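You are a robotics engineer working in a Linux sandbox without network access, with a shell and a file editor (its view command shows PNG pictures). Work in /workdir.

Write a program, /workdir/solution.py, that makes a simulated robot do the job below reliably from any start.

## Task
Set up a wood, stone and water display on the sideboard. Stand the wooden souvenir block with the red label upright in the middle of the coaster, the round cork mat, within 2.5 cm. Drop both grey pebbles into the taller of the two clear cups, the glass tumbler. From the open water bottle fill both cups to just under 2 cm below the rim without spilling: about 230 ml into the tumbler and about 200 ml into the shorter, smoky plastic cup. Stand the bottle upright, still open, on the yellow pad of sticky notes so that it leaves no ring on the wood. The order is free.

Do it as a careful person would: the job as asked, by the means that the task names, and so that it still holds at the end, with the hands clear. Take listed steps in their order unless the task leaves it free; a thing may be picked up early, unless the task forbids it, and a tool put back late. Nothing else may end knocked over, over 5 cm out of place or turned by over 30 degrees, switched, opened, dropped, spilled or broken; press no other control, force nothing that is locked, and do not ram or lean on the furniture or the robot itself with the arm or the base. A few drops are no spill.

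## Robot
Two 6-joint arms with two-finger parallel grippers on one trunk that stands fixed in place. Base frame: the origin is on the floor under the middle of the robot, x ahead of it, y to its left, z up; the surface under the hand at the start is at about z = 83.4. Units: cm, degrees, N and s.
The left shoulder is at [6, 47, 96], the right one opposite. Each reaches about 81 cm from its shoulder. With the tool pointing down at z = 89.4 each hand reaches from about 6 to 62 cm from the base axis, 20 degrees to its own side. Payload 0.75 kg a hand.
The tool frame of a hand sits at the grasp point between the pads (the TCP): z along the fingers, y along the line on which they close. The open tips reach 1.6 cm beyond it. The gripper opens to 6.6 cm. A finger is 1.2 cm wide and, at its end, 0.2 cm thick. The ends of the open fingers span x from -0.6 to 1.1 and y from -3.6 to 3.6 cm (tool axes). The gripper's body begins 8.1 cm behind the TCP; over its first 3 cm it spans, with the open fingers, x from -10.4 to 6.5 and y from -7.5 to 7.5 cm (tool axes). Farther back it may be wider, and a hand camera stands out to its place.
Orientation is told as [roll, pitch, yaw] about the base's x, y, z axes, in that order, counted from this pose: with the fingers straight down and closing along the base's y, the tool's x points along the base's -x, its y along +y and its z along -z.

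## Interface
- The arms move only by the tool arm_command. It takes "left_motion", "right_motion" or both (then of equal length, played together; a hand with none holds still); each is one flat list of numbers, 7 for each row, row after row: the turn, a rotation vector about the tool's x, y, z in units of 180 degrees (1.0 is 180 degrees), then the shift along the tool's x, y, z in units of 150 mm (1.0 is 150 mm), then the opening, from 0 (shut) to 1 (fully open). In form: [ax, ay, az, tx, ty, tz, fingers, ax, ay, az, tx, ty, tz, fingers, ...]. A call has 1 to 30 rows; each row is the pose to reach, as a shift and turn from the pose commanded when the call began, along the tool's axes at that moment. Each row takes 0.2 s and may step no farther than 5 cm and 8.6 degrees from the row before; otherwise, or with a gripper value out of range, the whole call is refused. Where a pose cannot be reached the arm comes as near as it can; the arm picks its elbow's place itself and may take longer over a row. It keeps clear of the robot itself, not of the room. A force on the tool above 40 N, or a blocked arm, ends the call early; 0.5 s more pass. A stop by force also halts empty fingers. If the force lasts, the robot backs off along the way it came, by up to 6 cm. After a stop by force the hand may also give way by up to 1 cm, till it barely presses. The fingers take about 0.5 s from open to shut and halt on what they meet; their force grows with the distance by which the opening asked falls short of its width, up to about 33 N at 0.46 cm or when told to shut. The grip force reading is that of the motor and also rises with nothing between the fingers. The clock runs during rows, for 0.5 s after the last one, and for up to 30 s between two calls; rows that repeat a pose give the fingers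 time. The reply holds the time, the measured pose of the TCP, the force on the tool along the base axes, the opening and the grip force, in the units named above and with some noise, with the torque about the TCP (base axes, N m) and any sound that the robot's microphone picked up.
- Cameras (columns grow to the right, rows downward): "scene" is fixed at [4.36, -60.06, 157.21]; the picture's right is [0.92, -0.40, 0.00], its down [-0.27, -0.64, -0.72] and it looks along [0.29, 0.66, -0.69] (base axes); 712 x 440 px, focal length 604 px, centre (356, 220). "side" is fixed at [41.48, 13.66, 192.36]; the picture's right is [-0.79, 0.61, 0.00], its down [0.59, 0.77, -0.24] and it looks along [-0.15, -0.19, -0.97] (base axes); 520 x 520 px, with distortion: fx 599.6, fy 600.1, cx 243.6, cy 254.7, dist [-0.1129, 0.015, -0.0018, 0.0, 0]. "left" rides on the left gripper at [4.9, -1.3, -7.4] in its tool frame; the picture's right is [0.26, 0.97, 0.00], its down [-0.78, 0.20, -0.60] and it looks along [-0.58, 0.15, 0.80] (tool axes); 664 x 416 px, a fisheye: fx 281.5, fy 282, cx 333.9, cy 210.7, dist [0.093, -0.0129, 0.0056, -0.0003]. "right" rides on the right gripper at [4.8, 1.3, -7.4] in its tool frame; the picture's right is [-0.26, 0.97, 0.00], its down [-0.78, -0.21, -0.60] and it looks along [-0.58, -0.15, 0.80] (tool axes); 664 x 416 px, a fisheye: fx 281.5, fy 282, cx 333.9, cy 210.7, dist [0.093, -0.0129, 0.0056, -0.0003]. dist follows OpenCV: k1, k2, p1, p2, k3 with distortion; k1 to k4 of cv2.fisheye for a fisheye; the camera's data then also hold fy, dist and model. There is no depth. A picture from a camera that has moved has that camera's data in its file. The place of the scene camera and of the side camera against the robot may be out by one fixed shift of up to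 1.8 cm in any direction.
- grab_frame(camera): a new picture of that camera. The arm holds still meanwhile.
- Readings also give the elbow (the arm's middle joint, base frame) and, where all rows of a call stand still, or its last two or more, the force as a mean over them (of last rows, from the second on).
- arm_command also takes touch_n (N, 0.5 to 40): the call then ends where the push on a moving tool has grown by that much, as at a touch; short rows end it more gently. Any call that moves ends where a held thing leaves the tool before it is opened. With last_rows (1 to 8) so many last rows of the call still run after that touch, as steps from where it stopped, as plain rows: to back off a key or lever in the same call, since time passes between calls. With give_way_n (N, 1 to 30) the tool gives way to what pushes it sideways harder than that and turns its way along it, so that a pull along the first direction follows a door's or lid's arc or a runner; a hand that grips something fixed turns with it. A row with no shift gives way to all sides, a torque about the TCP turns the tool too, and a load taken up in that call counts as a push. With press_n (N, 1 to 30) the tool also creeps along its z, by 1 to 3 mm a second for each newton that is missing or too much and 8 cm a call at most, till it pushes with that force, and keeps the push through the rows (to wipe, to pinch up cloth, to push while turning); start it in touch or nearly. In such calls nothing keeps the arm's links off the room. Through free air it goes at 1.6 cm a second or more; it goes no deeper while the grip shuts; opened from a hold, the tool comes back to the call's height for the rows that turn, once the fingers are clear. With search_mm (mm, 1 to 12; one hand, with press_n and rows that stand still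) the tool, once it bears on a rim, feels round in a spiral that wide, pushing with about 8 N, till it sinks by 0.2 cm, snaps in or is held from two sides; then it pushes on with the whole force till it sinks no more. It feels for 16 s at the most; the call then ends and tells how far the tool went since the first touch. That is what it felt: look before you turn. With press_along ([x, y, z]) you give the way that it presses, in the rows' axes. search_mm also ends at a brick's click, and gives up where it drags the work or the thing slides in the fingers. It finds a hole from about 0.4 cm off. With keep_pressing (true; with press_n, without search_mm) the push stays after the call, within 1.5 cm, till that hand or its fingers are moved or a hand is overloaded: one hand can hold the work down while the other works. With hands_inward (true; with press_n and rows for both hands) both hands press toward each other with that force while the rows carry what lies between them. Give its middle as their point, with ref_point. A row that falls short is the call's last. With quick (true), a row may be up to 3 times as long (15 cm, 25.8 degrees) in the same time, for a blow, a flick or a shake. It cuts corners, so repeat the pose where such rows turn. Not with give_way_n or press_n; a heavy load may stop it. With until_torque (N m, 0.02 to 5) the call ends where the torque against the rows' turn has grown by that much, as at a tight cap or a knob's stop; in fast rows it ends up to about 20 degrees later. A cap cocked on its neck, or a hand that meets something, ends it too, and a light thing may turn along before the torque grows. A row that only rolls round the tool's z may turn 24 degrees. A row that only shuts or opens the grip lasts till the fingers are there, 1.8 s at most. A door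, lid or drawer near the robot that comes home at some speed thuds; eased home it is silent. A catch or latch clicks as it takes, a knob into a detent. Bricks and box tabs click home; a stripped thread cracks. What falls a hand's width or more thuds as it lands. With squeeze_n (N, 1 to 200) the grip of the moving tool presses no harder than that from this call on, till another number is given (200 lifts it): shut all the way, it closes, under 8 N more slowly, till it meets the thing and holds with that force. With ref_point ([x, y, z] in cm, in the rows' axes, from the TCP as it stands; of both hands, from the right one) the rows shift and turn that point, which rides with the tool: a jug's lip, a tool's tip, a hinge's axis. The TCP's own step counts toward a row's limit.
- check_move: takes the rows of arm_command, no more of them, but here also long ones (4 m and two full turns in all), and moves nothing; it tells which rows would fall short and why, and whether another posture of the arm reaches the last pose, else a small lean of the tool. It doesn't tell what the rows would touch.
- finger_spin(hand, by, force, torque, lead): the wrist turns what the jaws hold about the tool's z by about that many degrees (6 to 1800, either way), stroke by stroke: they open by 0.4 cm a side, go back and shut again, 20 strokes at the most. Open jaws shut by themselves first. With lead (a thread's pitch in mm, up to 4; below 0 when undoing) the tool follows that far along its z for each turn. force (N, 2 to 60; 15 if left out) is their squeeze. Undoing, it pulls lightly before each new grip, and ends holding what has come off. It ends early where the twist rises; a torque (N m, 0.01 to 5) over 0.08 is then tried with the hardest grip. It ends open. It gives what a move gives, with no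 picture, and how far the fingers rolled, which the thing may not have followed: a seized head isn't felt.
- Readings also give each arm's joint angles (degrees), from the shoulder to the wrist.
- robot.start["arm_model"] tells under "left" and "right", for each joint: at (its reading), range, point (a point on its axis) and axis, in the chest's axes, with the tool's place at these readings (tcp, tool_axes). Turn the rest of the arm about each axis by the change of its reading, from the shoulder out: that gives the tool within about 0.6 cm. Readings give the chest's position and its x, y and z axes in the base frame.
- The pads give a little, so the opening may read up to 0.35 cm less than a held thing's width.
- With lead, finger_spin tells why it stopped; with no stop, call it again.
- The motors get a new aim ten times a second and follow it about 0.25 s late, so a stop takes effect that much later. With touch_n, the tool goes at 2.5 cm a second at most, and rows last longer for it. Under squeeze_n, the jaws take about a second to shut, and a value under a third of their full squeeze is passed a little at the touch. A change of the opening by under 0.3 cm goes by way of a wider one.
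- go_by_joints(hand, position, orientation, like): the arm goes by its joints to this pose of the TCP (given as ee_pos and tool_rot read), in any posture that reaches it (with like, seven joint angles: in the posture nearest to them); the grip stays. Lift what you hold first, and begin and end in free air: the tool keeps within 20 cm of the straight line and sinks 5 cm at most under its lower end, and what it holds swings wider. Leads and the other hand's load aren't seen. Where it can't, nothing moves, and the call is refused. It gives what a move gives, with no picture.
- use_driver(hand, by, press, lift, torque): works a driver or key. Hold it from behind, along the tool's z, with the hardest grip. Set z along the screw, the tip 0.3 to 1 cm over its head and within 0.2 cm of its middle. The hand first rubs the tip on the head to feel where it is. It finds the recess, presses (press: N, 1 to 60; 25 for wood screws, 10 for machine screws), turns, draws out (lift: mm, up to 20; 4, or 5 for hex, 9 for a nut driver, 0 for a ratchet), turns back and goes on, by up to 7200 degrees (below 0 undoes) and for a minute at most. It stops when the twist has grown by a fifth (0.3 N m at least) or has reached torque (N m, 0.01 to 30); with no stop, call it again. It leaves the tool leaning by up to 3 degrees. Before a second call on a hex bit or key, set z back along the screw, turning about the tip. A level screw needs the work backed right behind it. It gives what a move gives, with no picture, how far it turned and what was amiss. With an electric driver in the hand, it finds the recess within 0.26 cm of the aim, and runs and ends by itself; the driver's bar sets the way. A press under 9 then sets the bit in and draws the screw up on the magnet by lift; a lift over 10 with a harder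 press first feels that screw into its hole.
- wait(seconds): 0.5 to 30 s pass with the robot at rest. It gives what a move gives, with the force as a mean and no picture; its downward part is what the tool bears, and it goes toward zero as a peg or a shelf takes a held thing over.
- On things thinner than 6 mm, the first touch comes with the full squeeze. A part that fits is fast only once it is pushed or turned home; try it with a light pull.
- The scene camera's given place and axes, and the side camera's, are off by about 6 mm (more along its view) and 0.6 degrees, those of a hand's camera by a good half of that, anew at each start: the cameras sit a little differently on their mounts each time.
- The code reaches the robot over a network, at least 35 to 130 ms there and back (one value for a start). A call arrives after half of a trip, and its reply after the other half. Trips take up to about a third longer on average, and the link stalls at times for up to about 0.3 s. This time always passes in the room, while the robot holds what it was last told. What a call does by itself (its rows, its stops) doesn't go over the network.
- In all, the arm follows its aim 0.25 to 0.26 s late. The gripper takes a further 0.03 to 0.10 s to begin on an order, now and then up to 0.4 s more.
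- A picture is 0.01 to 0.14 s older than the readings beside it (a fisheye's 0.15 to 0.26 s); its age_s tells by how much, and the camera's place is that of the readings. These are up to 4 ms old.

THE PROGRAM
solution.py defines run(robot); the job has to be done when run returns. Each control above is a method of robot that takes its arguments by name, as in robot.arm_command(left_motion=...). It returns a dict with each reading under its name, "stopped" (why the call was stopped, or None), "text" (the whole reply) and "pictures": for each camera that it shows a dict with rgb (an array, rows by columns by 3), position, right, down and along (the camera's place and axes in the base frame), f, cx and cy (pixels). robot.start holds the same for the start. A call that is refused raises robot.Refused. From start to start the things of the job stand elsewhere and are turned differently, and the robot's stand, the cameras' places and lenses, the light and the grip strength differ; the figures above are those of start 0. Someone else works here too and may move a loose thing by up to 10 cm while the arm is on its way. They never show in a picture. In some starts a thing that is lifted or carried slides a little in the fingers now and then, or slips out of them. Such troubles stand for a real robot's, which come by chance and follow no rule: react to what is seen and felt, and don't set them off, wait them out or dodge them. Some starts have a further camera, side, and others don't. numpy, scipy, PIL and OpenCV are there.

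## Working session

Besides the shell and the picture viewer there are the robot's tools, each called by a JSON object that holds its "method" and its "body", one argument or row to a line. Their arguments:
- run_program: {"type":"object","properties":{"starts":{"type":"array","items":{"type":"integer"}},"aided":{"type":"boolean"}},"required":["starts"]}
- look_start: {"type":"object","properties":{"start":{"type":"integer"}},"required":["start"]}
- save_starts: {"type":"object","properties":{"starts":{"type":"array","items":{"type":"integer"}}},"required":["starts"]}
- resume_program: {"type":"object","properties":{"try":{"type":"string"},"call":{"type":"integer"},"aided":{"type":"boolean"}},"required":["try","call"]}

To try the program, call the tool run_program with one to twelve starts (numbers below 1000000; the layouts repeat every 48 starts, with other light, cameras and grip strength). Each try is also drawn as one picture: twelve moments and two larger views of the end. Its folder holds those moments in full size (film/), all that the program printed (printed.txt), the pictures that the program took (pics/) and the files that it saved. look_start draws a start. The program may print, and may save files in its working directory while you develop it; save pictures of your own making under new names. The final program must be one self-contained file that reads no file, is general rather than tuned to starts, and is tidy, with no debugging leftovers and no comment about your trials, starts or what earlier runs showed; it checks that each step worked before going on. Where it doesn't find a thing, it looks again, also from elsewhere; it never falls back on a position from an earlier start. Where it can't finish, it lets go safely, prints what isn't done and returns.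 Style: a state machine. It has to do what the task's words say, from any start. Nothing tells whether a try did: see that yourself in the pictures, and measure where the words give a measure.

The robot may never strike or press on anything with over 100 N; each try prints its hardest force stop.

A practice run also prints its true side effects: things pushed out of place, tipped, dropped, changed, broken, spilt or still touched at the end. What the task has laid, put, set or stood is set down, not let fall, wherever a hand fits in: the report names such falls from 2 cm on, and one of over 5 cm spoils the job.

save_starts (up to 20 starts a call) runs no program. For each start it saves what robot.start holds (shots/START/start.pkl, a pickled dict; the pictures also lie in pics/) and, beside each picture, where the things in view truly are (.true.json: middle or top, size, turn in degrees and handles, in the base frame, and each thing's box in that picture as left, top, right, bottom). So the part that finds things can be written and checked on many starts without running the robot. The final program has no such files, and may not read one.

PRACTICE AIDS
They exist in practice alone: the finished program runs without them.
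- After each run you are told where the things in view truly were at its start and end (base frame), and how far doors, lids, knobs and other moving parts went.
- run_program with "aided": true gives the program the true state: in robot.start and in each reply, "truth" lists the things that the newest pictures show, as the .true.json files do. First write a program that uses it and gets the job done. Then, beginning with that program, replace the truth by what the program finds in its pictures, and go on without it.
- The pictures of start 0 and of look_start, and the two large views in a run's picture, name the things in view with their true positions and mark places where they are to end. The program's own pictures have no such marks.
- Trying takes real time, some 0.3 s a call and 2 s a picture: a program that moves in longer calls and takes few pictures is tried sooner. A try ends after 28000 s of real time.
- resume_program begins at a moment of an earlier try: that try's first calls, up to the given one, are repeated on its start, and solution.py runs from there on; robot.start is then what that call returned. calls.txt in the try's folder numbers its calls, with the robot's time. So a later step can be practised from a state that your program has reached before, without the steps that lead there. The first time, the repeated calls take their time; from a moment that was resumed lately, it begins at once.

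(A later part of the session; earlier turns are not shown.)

```bash
cd /workdir && cat src/30_calib.py src/80_water.py; cat dev/wrap.py
```

```text
# ---------------------------------------------------------------- views and the arms' calibration

class View:
    """A picture of a hand's camera, with the joint angles at which it was taken."""

    def __init__(self, side, joints, mount, rgb, mask):
        self.side, self.joints, self.mount, self.rgb, self.mask = side, joints, mount, rgb, mask
        self.tensor = edge_tensor(log_colours(rgb)) * mask[..., None]
        self.colours = cv2.GaussianBlur(log_colours(rgb), (0, 0), 1.2)
        grey = cv2.GaussianBlur(log_colours(rgb.mean(2)), (0, 0), 0.6)
        self.grey = np.clip((grey - np.log(14.0)) * 86, 0, 255).astype(np.uint8)
        self.fields = {}
        self.locate(np.zeros(6))

    def locate(self, offsets):
        self.tcp, self.tool, _ = forward(self.side, self.joints + offsets)
        self.camera = self.mount.carried(self.tcp, self.tool)

    def field(self, spread):
        if spread not in self.fields:
            self.fields[spread] = edge_field(self.tensor, spread, 0.012) * self.mask[..., None]
        return self.fields[spread]

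    def shows(self, uv):
        return sample(self.mask, uv) > 0

    def within(self, origin, axes):
        """This view as if a frame at this pose lay on the sideboard at x = y = 0."""
        other = copy.copy(self)
        other.camera = self.camera.posed(TABLE * UP + (self.camera.place - origin) @ axes, axes.T @ self.camera.axes)
        return other

    def hiding(self, name, origin, axes):
        """This view without the part that a thing at a pose covers."""
        other = copy.copy(self)
        other.mask = self.mask.copy()
        for x, y, half_x, half_y, radius, bottom, top in SOLIDS[name]:
            corners = np.array(level_corners(half_x, half_y, 0))[:, None] + dots(radius + 0.3, 0) + [x, y, 0]
            skin = corners.reshape(-1, 1, 3) + np.linspace(max(bottom, 0), top, 6)[:, None] * UP
            cv2.fillConvexPoly(other.mask, cv2.convexHull(self.camera.pixels(origin + skin.reshape(-1, 3) @ axes.T).astype(np.int32)), 0)
        return other

    def features(self):
        """Rays in the camera's axes and descriptors of the picture's distinct spots."""
        sift = cv2.SIFT_create(1500, 3, 0.015, 10)
        spots, looks = sift.detectAndCompute(self.grey, cv2.erode(self.mask, None, iterations=2))
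        if len(spots) < 2:
            return np.zeros((2, 3)), np.zeros((2, 128))
        rays = self.camera.rays([spot.pt for spot in spots]) @ self.camera.axes
        return rays, np.sqrt(looks / looks.sum(1, keepdims=True))


def ray_gaps(place_a, rays_a, place_b, rays_b):
    """The angle by which two cameras' rays miss each other."""
    base = unit(place_b - place_a)
    levers = np.sqrt((np.cross(rays_a, base) ** 2 + np.cross(rays_b, base) ** 2).sum(-1))
    return (np.cross(rays_a, rays_b) * base).sum(-1) / (levers + 1e-9)


def matched_rays(views):
    """Spots that two views share: the views' numbers and the rays in their cameras' axes."""
    features, found = [view.features() for view in views], []
    for i, j in itertools.combinations(range(len(views)), 2):
        a, b = views[i].camera, views[j].camera
        if not 4 < np.linalg.norm(a.place - b.place) < 36:
            continue
        unlike = np.sqrt(np.maximum(2 - 2 * features[i][1] @ features[j][1].T, 0))
        partner, nearest = unlike.argmin(1), np.partition(unlike, 1, axis=1)
        good = (nearest[:, 0] < 0.8 * nearest[:, 1]) & (unlike.argmin(0)[partner] == np.arange(len(partner)))
        rays_a, rays_b = features[i][0][good], features[j][0][partner[good]]
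        world_a, world_b = rays_a @ a.axes.T, rays_b @ b.axes.T
        good = (np.abs(ray_gaps(a.place, world_a, b.place, world_b)) < 0.1) & ((rays_a * rays_b).sum(1) < 0.998)
        found.append((np.full(good.sum(), i), np.full(good.sum(), j), rays_a[good], rays_b[good]))
    return [np.concatenate(column) for column in zip(*found)]


def calibrate_arms(views):
    """Each arm's true joint angles less its readings, from the spots that its views share. Places the views too."""
    first, second, rays_a, rays_b = matched_rays(views)
    offset_doubt = np.radians([1.0, 1.0, 1.0, 2.0, 2.0, 2.5])
    nudge_doubt = np.r_[np.radians([0.4] * 3), [0.2] * 3]
    sides = np.array([view.side for view in views])
    joints = np.array([view.joints for view in views])
    mount_places = np.array([view.mount.place for view in views])
    mount_axes = np.array([view.mount.axes for view in views])

    def cameras(x):
        tcp, tool = np.zeros((len(views), 3)), np.zeros((len(views), 3, 3))
        for side, offsets in zip(SHOULDERS, x[:12].reshape(2, 6) * offset_doubt):
            tcp[sides == side], tool[sides == side], _ = forward(side, joints[sides == side] + offsets)
        nudges = x[12:].reshape(-1, 6) * nudge_doubt
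        tool = turn(nudges[:, :3]) @ tool
        return tcp + nudges[:, 3:] + np.einsum("nij,nj->ni", tool, mount_places), tool @ mount_axes

    def misfit(x, noise):
        places, axes = cameras(x)
        gaps = ray_gaps(places[first], np.einsum("nij,nj->ni", axes[first], rays_a),
                        places[second], np.einsum("nij,nj->ni", axes[second], rays_b)) / noise
        return np.r_[0.7 * gaps / np.sqrt(1 + gaps ** 2 / 4), x]

    x = np.zeros(12 + 6 * len(views))
    for noise in (0.02, 0.008, 0.003, 0.002):
        x = least_squares(misfit, x, args=(noise,), max_nfev=12).x
    offsets = dict(zip(SHOULDERS, x[:12].reshape(2, 6) * offset_doubt))
    for view, place, axes in zip(views, *cameras(x)):
        view.locate(offsets[view.side])
        view.camera = view.camera.posed(place, axes)
    return offsets
# ---------------------------------------------------------------- water

# Each cup's inside: the height and radius of its bottom and of its rim.
INSIDES = {"tumbler": ((1.35, 3.38), (TUMBLER_RIM[0], 3.72)), "cup": ((0.4, 3.35), (CUP_RIM[0], 3.65))}
FREEBOARD, MENISCUS = 1.85, 0.25
TILT_RANGE = (40, 121)
# Shallow water cannot be told from a cup's bottom, so it scores between a clear ring and none.
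SHALLOW_SCORE, NOISE_SCORE = 0.27, 0.16


def inner_radius(name, heights):
    return np.interp(heights, *zip(*INSIDES[name]))


def volume_at(name, level):
    (bottom, low), high = INSIDES[name][0], inner_radius(name, level)
    return np.pi * (level - bottom) * (low * low + low * high + high * high) / 3


def level_of(name, volume):
    heights = np.linspace(INSIDES[name][0][0], INSIDES[name][1][0], 50)
    return np.interp(volume, volume_at(name, heights), heights)


def head_table():
    """How high the water stands over the bottle's lip, by degrees of tilt (rows) and ml of content (columns)."""
    cells = grid(span(3.0, 0.2), span(3.0, 0.2), np.arange(0.3, BOTTLE_HEIGHT, 0.2))
    cells = cells[np.hypot(cells[:, 0], cells[:, 1]) < np.interp(cells[:, 2], [13.3, 19.3], [3.08, 1.1])]
    along, across = cells[:, 2] - BOTTLE_HEIGHT, cells[:, 0] - 1.1
    return np.array([np.sort(along * np.cos(tilt) - across * np.sin(tilt))[::125]
                     for tilt in np.radians(np.arange(*TILT_RANGE))], np.float32)


class Water:
    """Many guesses at how the bottle empties into the cups, weighed by the levels that the pictures show.

    A guess has the bottle's content, the error of its tilt, the ease of its outflow and what each cup has got.
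    """

    def __init__(self, count=4000):
        self.heads, self.chance, self.count = head_table(), np.random.default_rng(0), count
        self.content = self.chance.uniform(470, self.heads.shape[1] - 1, count)
        self.bias = self.scatter(1.0)
        self.ease = 25 * np.exp(self.chance.normal(0, 0.25, count))
        self.poured = {name: np.zeros(count) for name in INSIDES}

    def scatter(self, size):
        """Mostly small changes, and a few large ones."""
        return size * self.chance.standard_t(3, self.count).clip(-8, 8)

    def doubt_tilt(self):
        self.bias = 0.5 * self.bias + self.scatter(1.2)

    def flows(self, tilt):
        rows = np.clip(tilt + self.bias, TILT_RANGE[0], TILT_RANGE[1] - 1) - TILT_RANGE[0]
        columns = np.clip(self.content, 0, self.heads.shape[1] - 1)
        return self.ease * np.maximum(sample(self.heads, np.c_[columns, rows]), 0) ** 1.5

    def run(self, name, tilts, seconds):
        """Let time pass, toward the end of which the tilt goes from one value to another."""
        ramp = seconds - 0.25 - np.array([0.25 + abs(tilts[1] - tilts[0]) / 35, 0])
        for moment in np.arange(0.05, seconds, 0.1):
            out = np.minimum(0.1 * self.flows(np.interp(moment, ramp, tilts)), self.content)
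            self.content -= out
            self.poured[name] += out

    def weigh(self, name, levels, scores, calm):
        """Keep the guesses whose level a picture bears out. A calm surface tells more than a ruffled one."""
        more = np.maximum(self.scatter(6.0 if calm else 2.5), -self.poured[name])
        borne_out = np.interp(level_of(name, self.poured[name] + more), levels, np.maximum(scores, NOISE_SCORE))
        weights = np.exp((24 if calm else 14) * borne_out)
        kept = self.chance.choice(self.count, self.count, p=weights / weights.sum())
        self.poured = {cup: (poured + more * (cup == name))[kept] for cup, poured in self.poured.items()}
        self.content = np.maximum(self.content - more, 0)[kept]
        self.bias = self.bias[kept] + self.scatter(0.25)
        self.ease = self.ease[kept] * np.exp(self.scatter(0.04))

    def running(self, name):
        """Whether enough may have run into a cup to be seen."""
        return np.quantile(self.poured[name], 0.85) > 20

    def missing(self, name):
        return volume_at(name, RIMS[name][0] - FREEBOARD) - float(np.median(self.poured[name]))

    def tilt_for(self, flow):
        """The least tilt at which about so many ml a second would run."""
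        tilts = np.arange(POUR_TILTS[0], POUR_TILTS[-1], 0.25)
        flows = np.array([self.flows(tilt)[:400].mean() for tilt in tilts])
        return float(tilts[np.argmax(flows >= flow)] if flows.max() >= flow else tilts[-1])


class Gauge:
    """Reads a cup's level in the pictures of a camera that stands still: a ring that is there, is new and has moved."""

    def __init__(self, name, view, origin, axes):
        camera = view.within(origin, axes).camera
        self.levels = np.arange(INSIDES[name][0][0] - 0.3, RIMS[name][0] - 0.6, 0.05)
        points, tangents = circle(1.0, 0.0, 90)
        radii, heights = inner_radius(name, self.levels)[:, None, None] - MENISCUS, self.levels[:, None, None]
        rings, self.normals = camera.outline(points * radii + (TABLE + heights) * UP, tangents)
        rim, across = camera.outline(points * (RIMS[name][1] - 0.08) + (TABLE + RIMS[name][0]) * UP, tangents)
        shifts = grid(span(3, 0.25), span(3, 0.25))
        at_rim = edge_agreement(view.field(1.0), rim + shifts[:, None], across).mean(1)
        self.rings = rings + shifts[np.argmax(at_rim - 0.005 * (shifts ** 2).sum(1))]
        self.view, self.middle = view, origin + RIMS[name][0] / 2 * UP
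        around = self.rings.mean((0, 1)) + grid(span(70, 0.93), span(70, 0.93))
        self.marks = around[np.argsort(-np.linalg.norm(sample(view.field(1.0), around), axis=1))[:3000]]
        self.first = self.last = log_colours(view.rgb)

    def past(self, room):
        """Where the camera sees past an arm's balls."""
        camera, mask = self.view.camera, self.view.mask.copy()
        for ball, distance in zip(room, np.linalg.norm(room[:, :3] - camera.place, axis=1)):
            if distance < np.linalg.norm(self.middle - camera.place):
                radius = camera.focal[0] * (ball[3] + 0.3) / distance
                cv2.circle(mask, camera.pixels(ball[:3]).astype(int).tolist(), int(radius), 0, -1)
        return mask

    def steadied(self, view, mask):
        """A picture, laid on the first one: the watching arm creeps, by about what its readings tell."""
        told = view.camera.pixels(self.middle) - self.view.camera.pixels(self.middle)
        shifts, marks = grid(span(2.5, 0.25), span(2.5, 0.25)), self.marks[sample(mask, self.marks) > 0]
        alike = sample(view.field(1.0), marks + told + shifts[:, None]) * sample(self.view.field(1.0), marks)
        x, y = told + shifts[np.argmax(alike.sum((1, 2)) / (len(marks) + 1) - 0.002 * (shifts ** 2).sum(1))]
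        return cv2.warpAffine(view.rgb, np.array([[1, 0, -x], [0, 1, -y]]), mask.shape[::-1], flags=cv2.INTER_CUBIC)

    def scores(self, view, room):
        """How well a picture bears out each level. What the pouring arm hides counts neither way."""
        mask = self.past(room)
        now = log_colours(self.steadied(view, mask))
        fields = [edge_field(edge_tensor(now - earlier), 1.0, 0.008) for earlier in (0.0, self.first, self.last)]
        self.last = now
        agreement = edge_agreement(np.average(fields, 0, (2, 1, 1)).astype(np.float32), self.rings, self.normals)
        scores = np.where(sample(mask, self.rings) > 0, agreement, SHALLOW_SCORE).mean(1)
        return np.where(self.levels > self.levels[0] + 1.0, scores, SHALLOW_SCORE)


# ======== DEV WRAPPER (not part of the final program)
import pickle, time, traceback
np.set_printoptions(precision=2, suppress=True, linewidth=200)
LOG = dict(views=[], events=[], moves=[])
DEV = dict(state=None, truth=None, job=None, calls=0, last={})
TRUE_NAMES = {'block': 'wooden souvenir block', 'bottle': 'water bottle', 'cup': 'clear pen cup', 'pad': 'sticky notes', 'trophy': 'brass trophy', 'chest': 'keepsake chest'}
def _out(*a):
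    with open('dev.txt', 'a') as f: print('%3d %5.1f' % (DEV['calls'], max(h.time for h in DEV['job'].hands) if DEV['job'] else 0), *a, file=f)
def _true(name, near):
    c = [t for t in DEV['truth'] or [] if t['name'] == TRUE_NAMES.get(name, kind_of(name)) and 'centre' in t]
    if not c: return None
    t = min(c, key=lambda t: flat_distance(t['centre'], near)); p = np.array(t['centre'][:2] + [t['foot_top_z'][0]], float)
    if name == 'block': p += about(2, np.radians(t['yaw'] + 90)) @ [0, .9, 0]
    return p, t
class _Robot:
    def __init__(s, r): s.r = r; s.start = r.start; s.Refused = r.Refused; DEV['truth'] = r.start.get('truth')
    def __getattr__(s, n):
        def call(**k):
            rep = getattr(s.r, n)(**k); DEV['calls'] += 1
            if n == 'grab_frame':
                DEV['truth'] = rep.get('truth'); DEV['pic'] = DEV.get('pic', -1) + 1
                for t in DEV['truth'] or []:
                    if 'size' in t and 'centre' in t:
                        key = t['name'] + str(round(max(t['size'][:2]), 0) if t['name'] == 'pebble' else ''); old = DEV['last'].get(key)
                        held = any(h.load and TRUE_NAMES.get(h.load, kind_of(h.load)) == t['name'] for h in DEV['job'].hands)
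                        if old and not held and np.linalg.norm(np.subtract(old, t['centre'])) > .25: _out('   TRUTH MOVED', key, old, '->', t['centre'], 'tilt', t['tilt'])
                        DEV['last'][key] = t['centre']
            else:
                extra = [l for l in rep['text'].split('\n') if l.strip() and not l.startswith(('left_', 'right_', 'chest', 't:', 'right joints', 'left joints'))]
                if extra or rep['stopped']: _out('   TEXT', rep['stopped'], extra)
            return rep
        return call
def _wrap(cls, name, after=None, before=None):
    f = getattr(cls, name)
    def g(*a, **k):
        if before: before(*a, **k)
        r = f(*a, **k)
        if after: after(r, *a, **k)
        return r
    g.__name__ = name; setattr(cls, name, g)
def _state(n):
    def b(job): DEV['state'] = n; DEV['job'] = job; _out('==', n, job.task)
    _wrap(Job, n, before=b)
for _n in 'survey recover pick_block place_block pick_pebble drop_pebble check_pebble pick_bottle aim_bottle pour check_level place_bottle check_stand put_back finish'.split():
    if hasattr(Job, _n): _state(_n)
def _view(v, hand, pic):
    job = DEV['job']; v.number = len(LOG['views']); DEV['views'] = DEV.get('views', []) + [v] if DEV['state'] == 'survey' else DEV.get('views', [])
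    LOG['views'].append(dict(side=v.side, joints=v.joints, mount=dict(v.mount.__dict__), width=hand.width, offsets=hand.offsets.copy(), pic=DEV.get('pic', -1), state=DEV['state'], task=job.task,
        truth=DEV['truth'], places={k: p.copy() for k, p in job.scene.places.items()}, t=max(h.time for h in job.hands), call=DEV['calls'], loads={h.side: (h.load, h.grip, h.joints) for h in job.hands}))
_wrap(Hand, 'view_of', _view)
def _survey(r, S, views):
    DEV.pop('found')
    for v in views: LOG['views'][v.number].update(place=v.camera.place, axes=v.camera.axes)
    o = ''
    for n, p in S.places.items():
        t = [e for w in LOG['views'] for e in w['truth'] or []]; keep = DEV['truth']; DEV['truth'] = t; t = _true(n, p); DEV['truth'] = keep
        o += ' %s %.2f%s' % (n, SHAPES[kind_of(n)].likeness(views, p[None], .16)[0], (p[:2] - t[0][:2]).round(1) if t else '@%s' % p[:2].round(1))
    _out('  ', o[:170]); _out('  ', o[170:]); _out('   offsets', [np.degrees(h.offsets).round(1) for h in DEV['job'].hands])
_wrap(Scene, 'survey', _survey)
_wrap(Scene, 'candidates', lambda r, *a, **k: DEV.update(found=(DEV.get('found', '') if DEV['state'] != 'survey' else '') + ''.join(' %.2f%s' % (s, p.round(1)) for s, p in r[:3]) + ';'))
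def _spot(r, S, name, view):
    t = _true(name, S.places[name]); LOG['events'].append(dict(kind='spot', name=name, view=view.number, result=r))
    _out('   spot', name, 'v%d' % view.number, view.side, 'range %.0f' % np.linalg.norm(view.camera.place - on_table(S.places[name])), 'scores', np.array(DEV['scores'][-5:]),
         *(('err', r[0] - t[0]) if r and t else ('at', r[0], 'by', r[0] - S.frame(name)[0]) if r else ('NONE',)), *(('yaw %.0f tilt %.1f' % (heading_of(r[1][:, 0]), tilt_of(r[1])),) if r else ()))
_wrap(Shape, 'likeness', lambda r, *a, **k: DEV.update(scores=DEV.get('scores', [])[-4:] + [r[0]]) if len(r) == 1 else None)
def _refind(r, S, name, views, reach, **k):
    t = _true(name, S.places[name]); _out('   refind', name, [v.number for v in views], DEV.pop('found'), '->', S.places[name], 'truth', t and t[0])
_wrap(Scene, 'refind', _refind)
_wrap(Scene, 'spot', _spot)
def _cmd(hand, *a, **k): pass
_command = Hand.command
def command(hand, aims, **k):
    try: return _command(hand, aims, **k)
    finally: LOG['moves'].append(dict(side=hand.side, call=DEV['calls'], t=hand.time, state=DEV['state'], aim=hand.aim.copy(), readings=hand.readings.copy(), target=hand.target.copy(), offsets=hand.offsets.copy(), width=hand.width, force=hand.force, rows=len(aims)))
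Hand.command = command
def _err(hand): return 'err %s %.1fdeg F %s w %.2f' % (hand.pose[0] - hand.goal[0], np.degrees(np.linalg.norm(turn_of(hand.pose[1] @ hand.goal[1].T))), hand.force.round(0), hand.width)
for _n in ('touch_down', 'grasp', 'release'):
    _wrap(Hand, _n, lambda r, hand, *a, _n=_n, **k: _out('  ', _n, hand.side, _err(hand), *(('above %s' % (hand.pose[0] - a[0]),) if _n == 'touch_down' else ())))
def _held(r, hand, view):
    g, s = DEV['grip'], hand.grip; o, ax = hand.held_pose(); t = _true(hand.load, o); mid = o + ax @ ([0, 0, 10.65] if hand.load == 'bottle' else [0, -.9, 6.25])
    LOG['events'].append(dict(kind='held', name=hand.load, view=view.number, grip=g, seen=s, frame=(o, ax)))
    _out('   held v%d' % view.number, np.array(DEV['scores'][-5:]), 'change', g[1].T @ (s[0] - g[0]), np.degrees(turn_of(g[1].T @ s[1])).round(1), 'tilt %.1f' % tilt_of(ax), 'w %.2f' % hand.width, *(('true tilt', t[1]['tilt'], 'centre err', mid - t[1]['centre']) if t else ()))
_wrap(Hand, 'check_grip', _held, lambda hand, view: DEV.update(grip=hand.grip))
_wrap(Scene, 'pebbles_inside', lambda r, S, view: _out('   inside v%d' % view.number, r))
def _gauge(r, G, name, view, origin, axes): LOG['events'].append(dict(kind='gauge', name=name, view=view.number, origin=origin, axes=axes))
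_wrap(Gauge, '__init__', _gauge)
def _weigh(r, W, name, levels, scores, calm):
    h = DEV['job'].right; t = _true('bottle', h.pose[0])
    _out('   level v%d' % (len(LOG['views']) - 1), 'tilt %.1f' % tilt_of(h.held_pose()[1]), t[1]['tilt'] if t else '', 'peak %.2f (%.2f)' % (levels[np.argmax(scores)], scores.max()), 'est %.2f+-%.2f' % (level_of(name, np.median(W.poured[name])), level_of(name, W.poured[name]).std()), 'bias %.1f ease %.0f content %.0f' % (W.bias.mean(), W.ease.mean(), W.content.mean()), 'prior %.2f' % DEV['prior'], 'calm' if calm else '')
    LOG['events'].append(dict(kind='weigh', name=name, view=len(LOG['views']) - 1))
_wrap(Water, 'weigh', _weigh, lambda W, name, *a, **k: DEV.update(prior=level_of(name, np.median(W.poured[name]))))
_wrap(Water, 'run', lambda r, W, name, *a: LOG['events'].append(dict(kind='run', name=name, args=a, t=DEV['job'].right.time)))
_or = Choice.or_trouble
def or_trouble(c, what): _out('   choice', what, 'cost %.1f' % c.cost, np.round(c.values, 2), 'q', np.degrees(c.joints[0]).round(0)); return _or(c, what)
Choice.or_trouble = or_trouble
_print = print
def print(*a, **k):
    _print(*a, **k)
    if 'file' not in k: _out('!!', *a)
def run(robot):
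    t0 = time.time()
    try: Job(_Robot(robot)).run()
    except Exception: print(traceback.format_exc())
    finally:
        pickle.dump(LOG, open('log.pkl', 'wb')); _out('real %.0f s, cpu %.0f s, pictures %d' % (time.time() - t0, time.process_time(), len(LOG['views'])))
```

```bash
cd /workdir && cat src/50_plan.py; cat dev/mock.py; cat build.sh; cat dev/ed.py; cat dev/sum.sh
```

```text
# ---------------------------------------------------------------- obstacles and routes

class Trouble(Exception):
    """A step did not work as it should."""


def prism(x=0.0, y=0.0, half_x=0.0, half_y=0.0, radius=0.0, top=0.0, bottom=-99.0):
    """An upright solid over a rectangle that is widened by a radius."""
    return [x, y, half_x, half_y, radius, bottom, top]


SOLIDS = {
    "coaster": [prism(radius=5.0, top=COASTER_HEIGHT)],
    "pad": [prism(half_x=3.8, half_y=3.8, top=PAD_HEIGHT)],
    "lid": [prism(radius=1.6, top=1.3)],
    "pebble": [prism(radius=1.3, top=PEBBLE_HEIGHT)],
    "block": [prism(half_x=2.5, half_y=5.0, top=4.0), prism(y=0.9, half_y=2.0, radius=0.5, bottom=4.0, top=8.6),
              prism(y=HEADSTOCK_Y, half_y=2.3, radius=0.6, bottom=4.0, top=12.5)],
    "tumbler": [prism(radius=4.0, top=TUMBLER_RIM[0])],
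    "cup": [prism(radius=3.8, top=CUP_RIM[0])],
    "bottle": [prism(radius=3.2, top=15.0), prism(radius=2.6, bottom=10.0, top=17.5),
               prism(radius=1.8, bottom=10.0, top=BOTTLE_HEIGHT)],
    "trophy": [prism(radius=3.0, top=3.5), prism(radius=2.0, top=19.4)],
    # The chest, its knobs, the lens and the body of the camera on it, and the room of the ship beside it.
    "chest": [prism(half_x=6.9, half_y=11.2, top=12.6), prism(x=-7.4, half_y=3.0, radius=1.1, top=10.0),
              prism(x=-4.0, y=-5.4, half_x=3.9, half_y=3.6, top=20.0),
              prism(x=0.5, y=-4.4, half_x=3.5, half_y=6.5, top=22.7),
              prism(y=26.0, half_x=7.0, half_y=12.0, top=41.0), prism(y=48.0, half_x=12.6, half_y=24.0, top=41.0)],
    # The wall behind the sideboard's back edge, and the picture that hangs on it.
    "wall": [prism(x=51.0, half_x=50.0, half_y=200.0, top=200.0),
             prism(x=47.0, half_x=50.0, half_y=200.0, bottom=32.0, top=200.0)],
    "lamp": [prism(x=4.0, half_x=7.0, radius=1.5, top=200.0)],
}

# Balls (x, y, z, radius in tool axes) that fill a held thing, in its own frame.
BOTTLE_BALLS = np.array([(0, 0, 3.2, 3.2), (0, 0, 6.5, 3.3), (0, 0, 10, 3.3), (0, 0, 13.2, 3.2), (0, 0, 16.2, 2.3),
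                         (0, 0, 18.3, 1.6), (0, 0, 20.1, 1.6)] + [(*p[:2], 1.0, 1.0) for p in dots(2.3, 0, 8)])
BLOCK_BALLS = np.array([(x, y, z, 1.1) for x in (-1.6, 1.6) for y in (-4.1, 0, 4.1) for z in (1.1, 3.0)]
                       + [(0, HEADSTOCK_Y + y, 10.5, 2.0) for y in (-1.3, 1.3)] + [(0, 0.9, 6.3, 2.4)])
NO_BALLS = np.zeros((0, 4))
LOAD_BALLS = {"bottle": BOTTLE_BALLS, "block": BLOCK_BALLS}


def placed_balls(name, origin, axes):
    balls = LOAD_BALLS.get(name, NO_BALLS)
    return np.c_[origin + balls[:, :3] @ axes.T, balls[:, 3]]


def gripper_balls(side, opening):
    """Balls in tool axes that fill a hand: the two fingertips first."""
    fingers = [(x, way * (opening / 2 + y), z, r) for x, y, z, r in
               ((0.45, 0.2, 1.0, 0.7), (0.3, 0.6, -0.8, 1.1), (0, 1.2, -3.0, 1.7), (0, 1.5, -5.6, 2.4)) for way in (-1, 1)]
    rail = [(x, y, -9.1, 1.7) for x in (-1.3, 1.3) for y in (-6.0, -3.0, 0, 3.0, 6.0)]
    lens = 1.3 if side == "right" else -1.3
    rest = [(-8.7, 0, -11.5, 3.0), (-4.5, 0, -11.5, 2.5), (4.7, lens, -8.8, 2.2),
            (0, 0, -13.0, 3.6), (0, 0, -16.5, 3.6), (0, 0, -WRIST_TO_TCP, 4.0)]
    return np.array(fingers + rail + rest)


class Body:
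    """An arm with its hand and load as balls. Fingertips and load may come down to the sideboard."""

    def __init__(self, side, opening, load=NO_BALLS):
        hand = gripper_balls(side, opening)
        self.side, self.balls = side, np.vstack([hand, load])
        self.shares = np.linspace(0.15, 1, 7)[:, None]
        self.radii = np.r_[self.balls[:, 3], np.linspace(3.8, 5.5, 7), [5.0] * 3]
        self.leeway = np.zeros(len(self.radii))
        self.leeway[:4], self.leeway[len(hand):len(self.balls)] = 3.0, 1.0

    def centres(self, joints):
        tcp, axes, elbow = forward(self.side, joints)
        hand = tcp[..., None, :] + self.balls[:, :3] @ np.swapaxes(axes, -1, -2)
        wrist, elbow = (tcp - WRIST_TO_TCP * axes[..., 2])[..., None, :], elbow[..., None, :]
        upper = elbow + (SHOULDERS[self.side] - elbow) * np.array([[0.25], [0.5], [0.75]])
        return np.concatenate([hand, wrist + (elbow - wrist) * self.shares, upper], -2)

    def room(self, joints):
        """The balls that the arm fills at one posture or at several."""
        centres = self.centres(joints)
        return np.c_[centres.reshape(-1, 3), np.resize(self.radii, centres.shape[:-1]).ravel()]


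class Obstacles:
    """The known things as solids, and balls that stand for the other arm. A vague thing may be anywhere near."""

    def __init__(self, places, balls=NO_BALLS, vague=None):
        self.solids, self.balls = [], balls
        self.front = places["wall"][0] - TABLE_DEPTH if "wall" in places else 0.0
        for name, (x, y, yaw) in places.items():
            cos, sin = np.cos(yaw), np.sin(yaw)
            for dx, dy, half_x, half_y, radius, bottom, top in SOLIDS[kind_of(name)]:
                self.solids.append((x + cos * dx - sin * dy, y + sin * dx + cos * dy, cos, sin, half_x, half_y,
                                    radius + 10.0 * (name == vague), bottom, top))

    def distance(self, points):
        x, y, z = np.moveaxis(np.asarray(points - TABLE * UP, np.float32), -1, 0).copy()
        nearest = np.full(x.shape, 99.0, np.float32)
        for cx, cy, cos, sin, half_x, half_y, radius, bottom, top in np.array(self.solids, np.float32):
            u = np.abs((x - cx) * cos + (y - cy) * sin) - half_x
            v = np.abs((y - cy) * cos - (x - cx) * sin) - half_y
            flat = np.hypot(np.maximum(u, 0), np.maximum(v, 0)) + np.minimum(np.maximum(u, v), 0) - radius
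            upright = np.maximum(z - top, bottom - z)
            nearest = np.minimum(nearest, np.hypot(np.maximum(flat, 0), np.maximum(upright, 0))
                                 + np.minimum(np.maximum(flat, upright), 0))
        for bx, by, bz, radius in np.array(self.balls - [0, 0, TABLE, 0], np.float32):
            nearest = np.minimum(nearest, np.sqrt((x - bx) ** 2 + (y - by) ** 2 + (z - bz) ** 2) - radius)
        return nearest

    def gap(self, body, joints):
        """How far an arm stays from everything."""
        centres = body.centres(joints)
        return (np.minimum(self.distance(centres), centres[..., 2] - TABLE + body.leeway) - body.radii).min(-1)

    def exposure(self, points):
        """How bad it would be to lose a thing at these points: worse high up and past the sideboard's front edge."""
        return 0.05 * np.maximum(points[..., 2] - TABLE - 12, 0) + 0.3 * np.clip(self.front + 4 - points[..., 0], 0, 8)


def kind_of(name):
    return name.split()[0]


def strain(gap, spare, wanted=3.0):
    """What a pose costs by being near to things or to the arm's limits; over 100 where it will not do."""
    return (np.maximum(wanted - gap, 0) ** 2 + 30 * np.maximum(0.8 - gap, 0) + 100 * (gap < 0.1)
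            + np.maximum(14 - spare, 0) ** 2 / 25 + 1000 * (spare < 2))


def jumps(joints):
    """Whether a joint would have to swing round between poses that follow each other."""
    return (np.abs(np.diff(joints, axis=-2)) > 1.3).any((-1, -2))


def rate(body, obstacles, places, axes, bend):
    """Joint angles and cost of candidates, each a row of tool poses."""
    joints, spare = inverse(body.side, places, np.broadcast_to(axes, places.shape + (3,)), bend)
    costs = np.full(len(joints), 2000.0)
    fine = (spare.min(1) >= 2) & ~jumps(joints)
    if fine.any():
        each = strain(obstacles.gap(body, joints[fine]), spare[fine])
        costs[fine] = 0.7 * each.max(1) + 0.3 * each.mean(1)
    return joints, costs


class Route:
    """Finds a short and clear way between two states, which solve turns into joint angles and spare degrees."""

    def __init__(self, body, obstacles, ends, solve, jitter, laden):
        self.body, self.obstacles, self.ends, self.solve = body, obstacles, np.array(ends), solve
        self.jitter, self.laden, self.wanted_gap = jitter, laden, 3.5 if laden else 5.0
        joints, spare = solve(self.ends)
        self.least_gap, self.least_spare = min(*obstacles.gap(body, joints), 0.8) - 0.25, min(*spare, 1.0) - 1

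    def judge(self, corners, steps):
        """Cost, joint angles and gaps of ways through rows of corners. A way that will not do costs infinitely."""
        share = (np.arange(steps) / steps)[:, None]
        legs = corners[:, :-1, None] + np.diff(corners, axis=1)[:, :, None] * share
        joints, spare = self.solve(np.concatenate([legs.reshape(len(legs), -1, legs.shape[-1]), corners[:, -1:]], 1))
        tcp, gap = forward(self.body.side, joints)[0], self.obstacles.gap(self.body, joints)
        length = np.linalg.norm(np.diff(tcp, axis=1), axis=2) + 8 * np.linalg.norm(np.diff(joints, axis=1), axis=2)
        toll = 0.3 * np.minimum(strain(gap, spare, self.wanted_gap), 200) + self.laden * self.obstacles.exposure(tcp)
        fine = (gap.min(1) >= self.least_gap) & (spare.min(1) >= self.least_spare) & ~jumps(joints)
        return np.where(fine, (length * (1 + (toll[:, 1:] + toll[:, :-1]) / 2)).sum(1), np.inf), joints, gap

    def rough(self, scale):
        """The corners of the cheapest way through a net of random states, if there is one."""
        start, goal = self.ends
        draws = start + (goal - start) * (CHANCE.uniform(size=(600, 1)) + CHANCE.normal(0, 0.12, (600, len(start))))
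        draws += CHANCE.normal(size=draws.shape) * self.jitter * scale
        joints, spare = self.solve(draws)
        nodes = np.vstack([self.ends, draws[(spare > 4) & (self.obstacles.gap(self.body, joints) > 1.5)][:44]])
        pairs = np.array(list(itertools.combinations(range(len(nodes)), 2)))
        costs = np.zeros((len(nodes), len(nodes)))
        costs[tuple(pairs.T)] = self.judge(nodes[pairs], 12)[0] + 3
        previous, way = dijkstra(costs, directed=False, indices=1, return_predecessors=True)[1], [0]
        while way[-1] > 1 or len(way) == 1:
            way.append(previous[way[-1]])
        return nodes[way] if way[-1] == 1 else None

    def polished(self, corners):
        while len(corners) < 4:
            corners = np.insert(corners, 1, corners[:2].mean(0), axis=0)
        for scale in (0.6, 0.4, 0.25, 0.15):
            draws = CHANCE.normal(size=(90, *corners.shape)) + CHANCE.normal(size=(90, 1, corners.shape[1]))
            draws[0] = draws[:, 0] = draws[:, -1] = 0
            ways = corners + 0.7 * scale * draws * self.jitter
            corners = ways[np.argmin(self.judge(ways, 12)[0])]
        return corners

    def path(self):
        cost, joints, gap = self.judge(self.ends[None], 90)
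        if cost[0] < np.inf and gap.min() >= self.wanted_gap and not self.laden:
            return joints[0]
        for scale in (1.0, 1.8, 1.4, 2.6, 2.0):
            corners = self.rough(scale)
            if corners is not None:
                cost, joints, _ = self.judge(self.polished(corners)[None], 30)
                if cost[0] < np.inf:
                    return joints[0]
        raise Trouble(f"no clear way for the {self.body.side} arm")
# kinematic mock: python dev/mock.py starts(seq like 0-47 or 3,5) seed [v] [move] [slip]
import os
os.environ['OMP_NUM_THREADS']=os.environ['OPENBLAS_NUM_THREADS']='1'
exec(open('/workdir/dev/lib.py').read())
import traceback, multiprocessing, builtins
cv2.setNumThreads(1)
M=dict()
def out(*a):
    M['log'].append(' '.join(str(x) for x in a))
    if M['v']: builtins.print(*a)
def print(*a): out('!!',*a); M['said'].append(M['state']+':'+str(a[0]))
class Refused(Exception): pass
class FakeRobot:
    Refused=Refused
    def __init__(s,st): s.start=st
class FakeView:
    def __init__(s,hand):
        s.side=hand.side; s.tcp,s.tool=hand.pose; s.camera=hand.mount.carried(s.tcp,s.tool); s.truth={k:v.copy() for k,v in M['truth'].items() if k not in M['held'].values()}
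    def hiding(s,*a): return s
    def sees(s,name):
        if name not in s.truth: return False
        c=SHAPES[kind_of(name)].contours(s.truth[name][None],s.camera.place)[0][0]
        return ((np.linalg.norm(c-s.camera.place,axis=1)<62)&(np.abs(s.camera.pixels(c)-s.camera.centre)<s.camera.centre-4).all(1)).mean()>.3
calibrate_mount=lambda m,rgb:m
def calibrate_arms(views): return {s:np.zeros(6) for s in SHOULDERS}
Hand.view_of=lambda h,p:FakeView(h)
def look(h,still=True):
    if still: h.rest(.7)
    M['pics']+=1; return FakeView(h)
Hand.look=look
def noise(sd): return M['rng'].normal(0,sd,2)
def survey(S,views):
    S.places={k:p+np.r_[noise(.3),0] for k,p in M['truth'].items()}
    if M['rng'].random()<.7: S.places['pebble 1'],S.places['pebble 2']=S.places['pebble 2'],S.places['pebble 1']; T=M['truth']; T['pebble 1'],T['pebble 2']=T['pebble 2'],T['pebble 1']
Scene.survey=survey
def spot(S,name,view):
    if not view.sees(name) or flat_distance(view.truth[name],S.places[name])>(7 if name=='block' else 2.2): return None
    p=view.truth[name]+np.r_[noise(.2),0]
    return on_table(p,S.base_of(name,p)),about(2,p[2])
Scene.spot=spot
def refind(S,name,views,reach,unturned=False):
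    if any(v.sees(name) for v in views) and flat_distance(M['truth'][name],S.places[name])<reach:
        S.places[name]=M['truth'][name]+np.r_[noise(.25),0]; return True
    return False
Scene.refind=refind
Scene.pebbles_inside=lambda S,v:M['inside']
def check_grip(h,view):
    if not M.get('slid'):
        M['slid']=True; o,a=h.grip; r=M['rng']; t=turn(np.radians(r.normal(0,[1,3,1]))); h.grip=(t@(o-a[:,2]*abs(r.normal(0,.6))),t@a)
Hand.check_grip=check_grip
WIDTH={'bottle':5.9,'pebble':2.1}
def command(h,aims,**k):
    if not np.isfinite(aims).all(): raise Exception('nan')
    P,A,_=forward(h.side,np.vstack([h.aim,aims]))
    if len(aims)>30 or np.linalg.norm(np.diff(P,axis=0),axis=1).max()>5 or np.degrees(np.linalg.norm(turn_of(A[1:]@np.swapaxes(A[:-1],1,2)),axis=1)).max()>8.6: out('ROW TOO LONG'); M['said'].append('ROW')
    spare=np.degrees(np.minimum(aims-JOINT_RANGES[:,0],JOINT_RANGES[:,1]-aims).min())
    if spare<-.5 or np.abs(aims[:,4]).min()<.12: M['said'].append('LIMIT %s %.0f q5 %.0f'%(M['state'],spare,np.degrees(np.abs(aims[:,4]).min())))
    M['t']+=.2*len(aims)+.6; M['calls']+=1; job=M['job']
    body=h.body; skip=list(M['held'].values())+M['near']
    for n,p in M['truth'].items():
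        if n in skip or (n=='tumbler' and M['state']=='drop_pebble' and flat_distance(P[-1],p)<2.5 and flat_distance(P[0],p)<4): continue
        if M['state']=='survey' and n=='chest': continue
        g=(Obstacles({n:p}).distance(body.centres(aims))-body.radii).min()
        if g<M['gap'][0] and not (n in('coaster','pad') and h.load): M['gap']=(round(float(g),1),n,M['state'],h.side)
    g=(Obstacles({},job.other(h).room).distance(body.centres(aims))-body.radii).min()
    if g<M['gap'][0]: M['gap']=(round(float(g),1),'arm',M['state'],h.side)
    if h.load=='bottle' and M['state'] not in('pour','check_level'):
        B=A@h.grip[1]; M['pitch']=max(M['pitch'],np.abs(np.degrees(np.arcsin((A[:,:,1]*np.cross(B[:,:,2],UP)).sum(1)))).max()); M['tilt']=max(M['tilt'],np.degrees(np.arccos(B[:,2,2].clip(-1,1))).max())
    h.aim=aims[-1]; h.readings=aims[-1].copy(); h.time=M['t']; tcp=h.pose[0]
    if M['held'].get(h.side):
        n=M['held'][h.side]
        if h.opening>h.width+.3 or (M['slip'] and h.load and M['rng'].random()<M['slip']):
            del M['held'][h.side]; o,a=h.held_pose()
            if h.load: out('SLIP',n); M['said'].append('(slip)'); o=o+np.r_[noise(1.5),0]; M['slip']=0
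            M['truth'][n]=np.r_[o[:2],np.radians(heading_of(a[:,0]))]; M['near']=M['near']+[n]
            if kind_of(n)=='pebble' and flat_distance(o,M['truth']['tumbler'])<3: M['inside']+=1; del M['truth'][n]
            h.width=h.opening
    elif h.opening==0 and h.width>0:
        n=min((n for n in M['truth'] if kind_of(n) in('block','bottle','pebble')),key=lambda n:flat_distance(M['truth'][n],tcp))
        if flat_distance(M['truth'][n],tcp)<5: M['held'][h.side]=n; M['slid']=False; h.width=WIDTH.get(kind_of(n),1.0 if tcp[2]>TABLE+8 else 5.0)
        else: h.width=0.
    else: h.width=h.opening
    if h.load and not h.holds: raise Trouble(f'the {h.load} slipped out of the fingers')
Hand.command=command
def take_posture(h,j): h.readings=j.copy(); h.aim,h.target,h.halted=j,j,False; M['t']+=2; M['calls']+=1
Hand.take_posture=take_posture
def touch_down(h,place,axes,early,*a,**k): h.line(place+(early+.4)*UP,axes,step=1.); h.line(place,axes); M['t']+=8
Hand.touch_down=touch_down
class Gauge:
    levels=None
    def __init__(s,*a): pass
    def scores(s,v): pass
def pour(job):
    job.tip(70,3.); job.tip(90 if job.task=='tumbler' else 100,8.); job.tip(80,8.); job.water.poured[job.task][:]=volume_at(job.task,RIMS[job.task][0]-FREEBOARD); M['t']+=30; M['filled'].append(job.task)
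    return job.check_level
Job.pour=pour; Water.weigh=Water.run=lambda *a,**k:None
_heads=head_table(); head_table=lambda:_heads
def shove():
    name=M['move']; T=M['truth']
    for _ in range(200):
        p=T[name]+np.r_[heading_vector(M['rng'].uniform(0,360))[:2]*M['rng'].uniform(4,10),0]
        if p[0]>T['wall'][0]-32 and Obstacles(wo(T,name)).distance(on_table(p,.2)[None])[0]>FOOTPRINTS[kind_of(name)]+(3 if name=='block' else 1.5): T[name]=p; M['said'].append(f'(moved {name})'); break
    M['move']=None
def state(n):
    f=getattr(Job,n)
    def g(job):
        M['state']=n; M['job']=job; out('%5.0f'%M['t'],'==',n,job.task)
        if n.startswith(('pick','drop')): M['near']=[TASKS[job.task][1]] if n.startswith('pick') else []
        elif n in('aim_bottle','place_bottle','place_block','finish'): M['near']=[]
        if M['move'] and job.task and M['move'] in TASKS[job.task][1:] and M['move'] not in M['held'].values() and n.startswith(('pick','place','drop','aim')): shove()
        if len(M['log'])>1500: raise Exception('endless')
        return f(job)
    g.__name__=n; setattr(Job,n,g)
for n in 'survey recover pick_block place_block pick_pebble drop_pebble check_pebble pick_bottle aim_bottle pour check_level place_bottle check_stand put_back finish'.split():
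    if hasattr(Job,n): state(n)
_or=Choice.or_trouble
def or_trouble(c,what):
    out('      choice',what,'cost %.1f'%c.cost,np.round(c.values,2),'q',np.degrees(c.joints[0]).round(0)); M['cost']=max(M['cost'],(round(c.cost),what)); return _or(c,what)
Choice.or_trouble=or_trouble
def one(a):
    s,seed=a; rng=np.random.default_rng(s+1000*seed); T=true_places(s)
    if 'lid' not in T: T['lid']=T['chest']+[-3.7,-59.8,0]
    for n in NEEDED: T[n]=T[n]+np.r_[rng.normal(0,.25,2),0]
    T['lamp']=np.array([T['wall'][0]-8.3,min(-48.5,T['lid'][1]-4.5,min(T[n][1] for n in NEEDED)-12),0])
    M.update(rng=rng,truth=T,first=dict(T),held={},near=[],log=[],said=[],t=0,calls=0,pics=0,inside=0,gap=(9,),cost=(0,''),v='v' in sys.argv,state='',filled=[],pitch=0,tilt=0,
             slip=.03*('slip' in sys.argv),move=NEEDED[rng.integers(8)] if 'move' in sys.argv else None)
    t0=time.process_time(); st=load(int(rng.integers(60)) if seed else s)[0]
    try: job=M['job']=Job(FakeRobot(st)); job.run()
    except Exception: M['said'].append(traceback.format_exc())
    ok=M['inside']==2 and len(set(M['filled']))==2 and flat_distance(T['block'],T['coaster'])<2.5 and flat_distance(T['bottle'],T['pad'])<1.5 and not M['held']
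    said=[]; [said.append(x) for x in M['said'] if x not in said]
    return ok,M['gap'][0],len(M['said']),'%2d/%d %s t%3.0f cpu%3.0f pics%2d pitch%2.0f tilt%2.0f gap%s cost%s %d %s'%(s,seed,'ok  ' if ok else 'FAIL',M['t'],time.process_time()-t0,M['pics'],M['pitch'],M['tilt'],M['gap'],M['cost'],len(M['said']),' | '.join(x for x in said if 'Not done' not in x).replace('Trouble: ','').replace('the ','')[:300])
def seq(a): return [x for p in a.split(',') for x in (range(int(p.split('-')[0]),int(p.split('-')[-1])+1))]
if __name__=='__main__':
    jobs=[(s,k) for k in seq(sys.argv[2]) for s in seq(sys.argv[1])]; bad=0
    with multiprocessing.Pool(2) as P:
        for ok,gap,said,line in (P.imap(one,jobs) if len(jobs)>1 else map(one,jobs)):
            bad+=not ok
            if 'q' not in sys.argv or not ok or gap<0 or said>('move' in sys.argv or 'slip' in sys.argv)*3: builtins.print(line,flush=True)
    builtins.print('failed',bad,'of',len(jobs))
#!/bin/bash
# build.sh [final]
cd /workdir
python - "$1" <<'P'
import glob,sys
s='\n\n'.join(open(f).read().strip('\n')+'\n' for f in sorted(glob.glob('src/*.py')))
if sys.argv[1]!='final': s+=open('dev/wrap.py').read()
open('solution.py','w').write(s); compile(s,'solution.py','exec'); print(len(s.split('\n')),'lines')
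P
def sub(f,a,b,n=1):
    f='/workdir/'+f; s=open(f).read(); assert s.count(a)>=1,(f,a); open(f,'w').write(s.replace(a,b) if n==0 else s.replace(a,b,n))
def cut(f,a,b,new):
    f='/workdir/'+f; s=open(f).read(); i=s.index(a); j=s.index(b,i) if b else len(s); open(f,'w').write(s[:i]+new+s[j:])
#!/bin/bash
# short digest of runs
for d in /workdir/runs/$1; do echo "## $(basename $d)"; grep -E '!!|NONE|calm|real |refind|inside|offsets' $d/dev.txt | grep -v TEXT | cut -c1-190; done
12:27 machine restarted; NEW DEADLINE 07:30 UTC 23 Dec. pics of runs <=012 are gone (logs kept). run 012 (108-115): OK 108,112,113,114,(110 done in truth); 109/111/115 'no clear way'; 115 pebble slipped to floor
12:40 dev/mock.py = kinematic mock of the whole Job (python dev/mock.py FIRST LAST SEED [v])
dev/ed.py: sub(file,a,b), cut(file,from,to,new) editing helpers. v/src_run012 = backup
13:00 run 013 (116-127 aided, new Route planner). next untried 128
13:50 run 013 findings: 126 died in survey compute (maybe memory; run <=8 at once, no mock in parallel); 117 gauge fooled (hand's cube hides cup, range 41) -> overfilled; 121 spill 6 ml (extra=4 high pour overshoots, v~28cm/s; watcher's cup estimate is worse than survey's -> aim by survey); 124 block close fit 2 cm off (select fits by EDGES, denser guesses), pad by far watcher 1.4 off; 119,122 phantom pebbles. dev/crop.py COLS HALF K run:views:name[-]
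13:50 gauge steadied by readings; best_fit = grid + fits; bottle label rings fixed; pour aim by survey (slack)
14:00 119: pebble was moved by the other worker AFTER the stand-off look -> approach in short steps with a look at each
```

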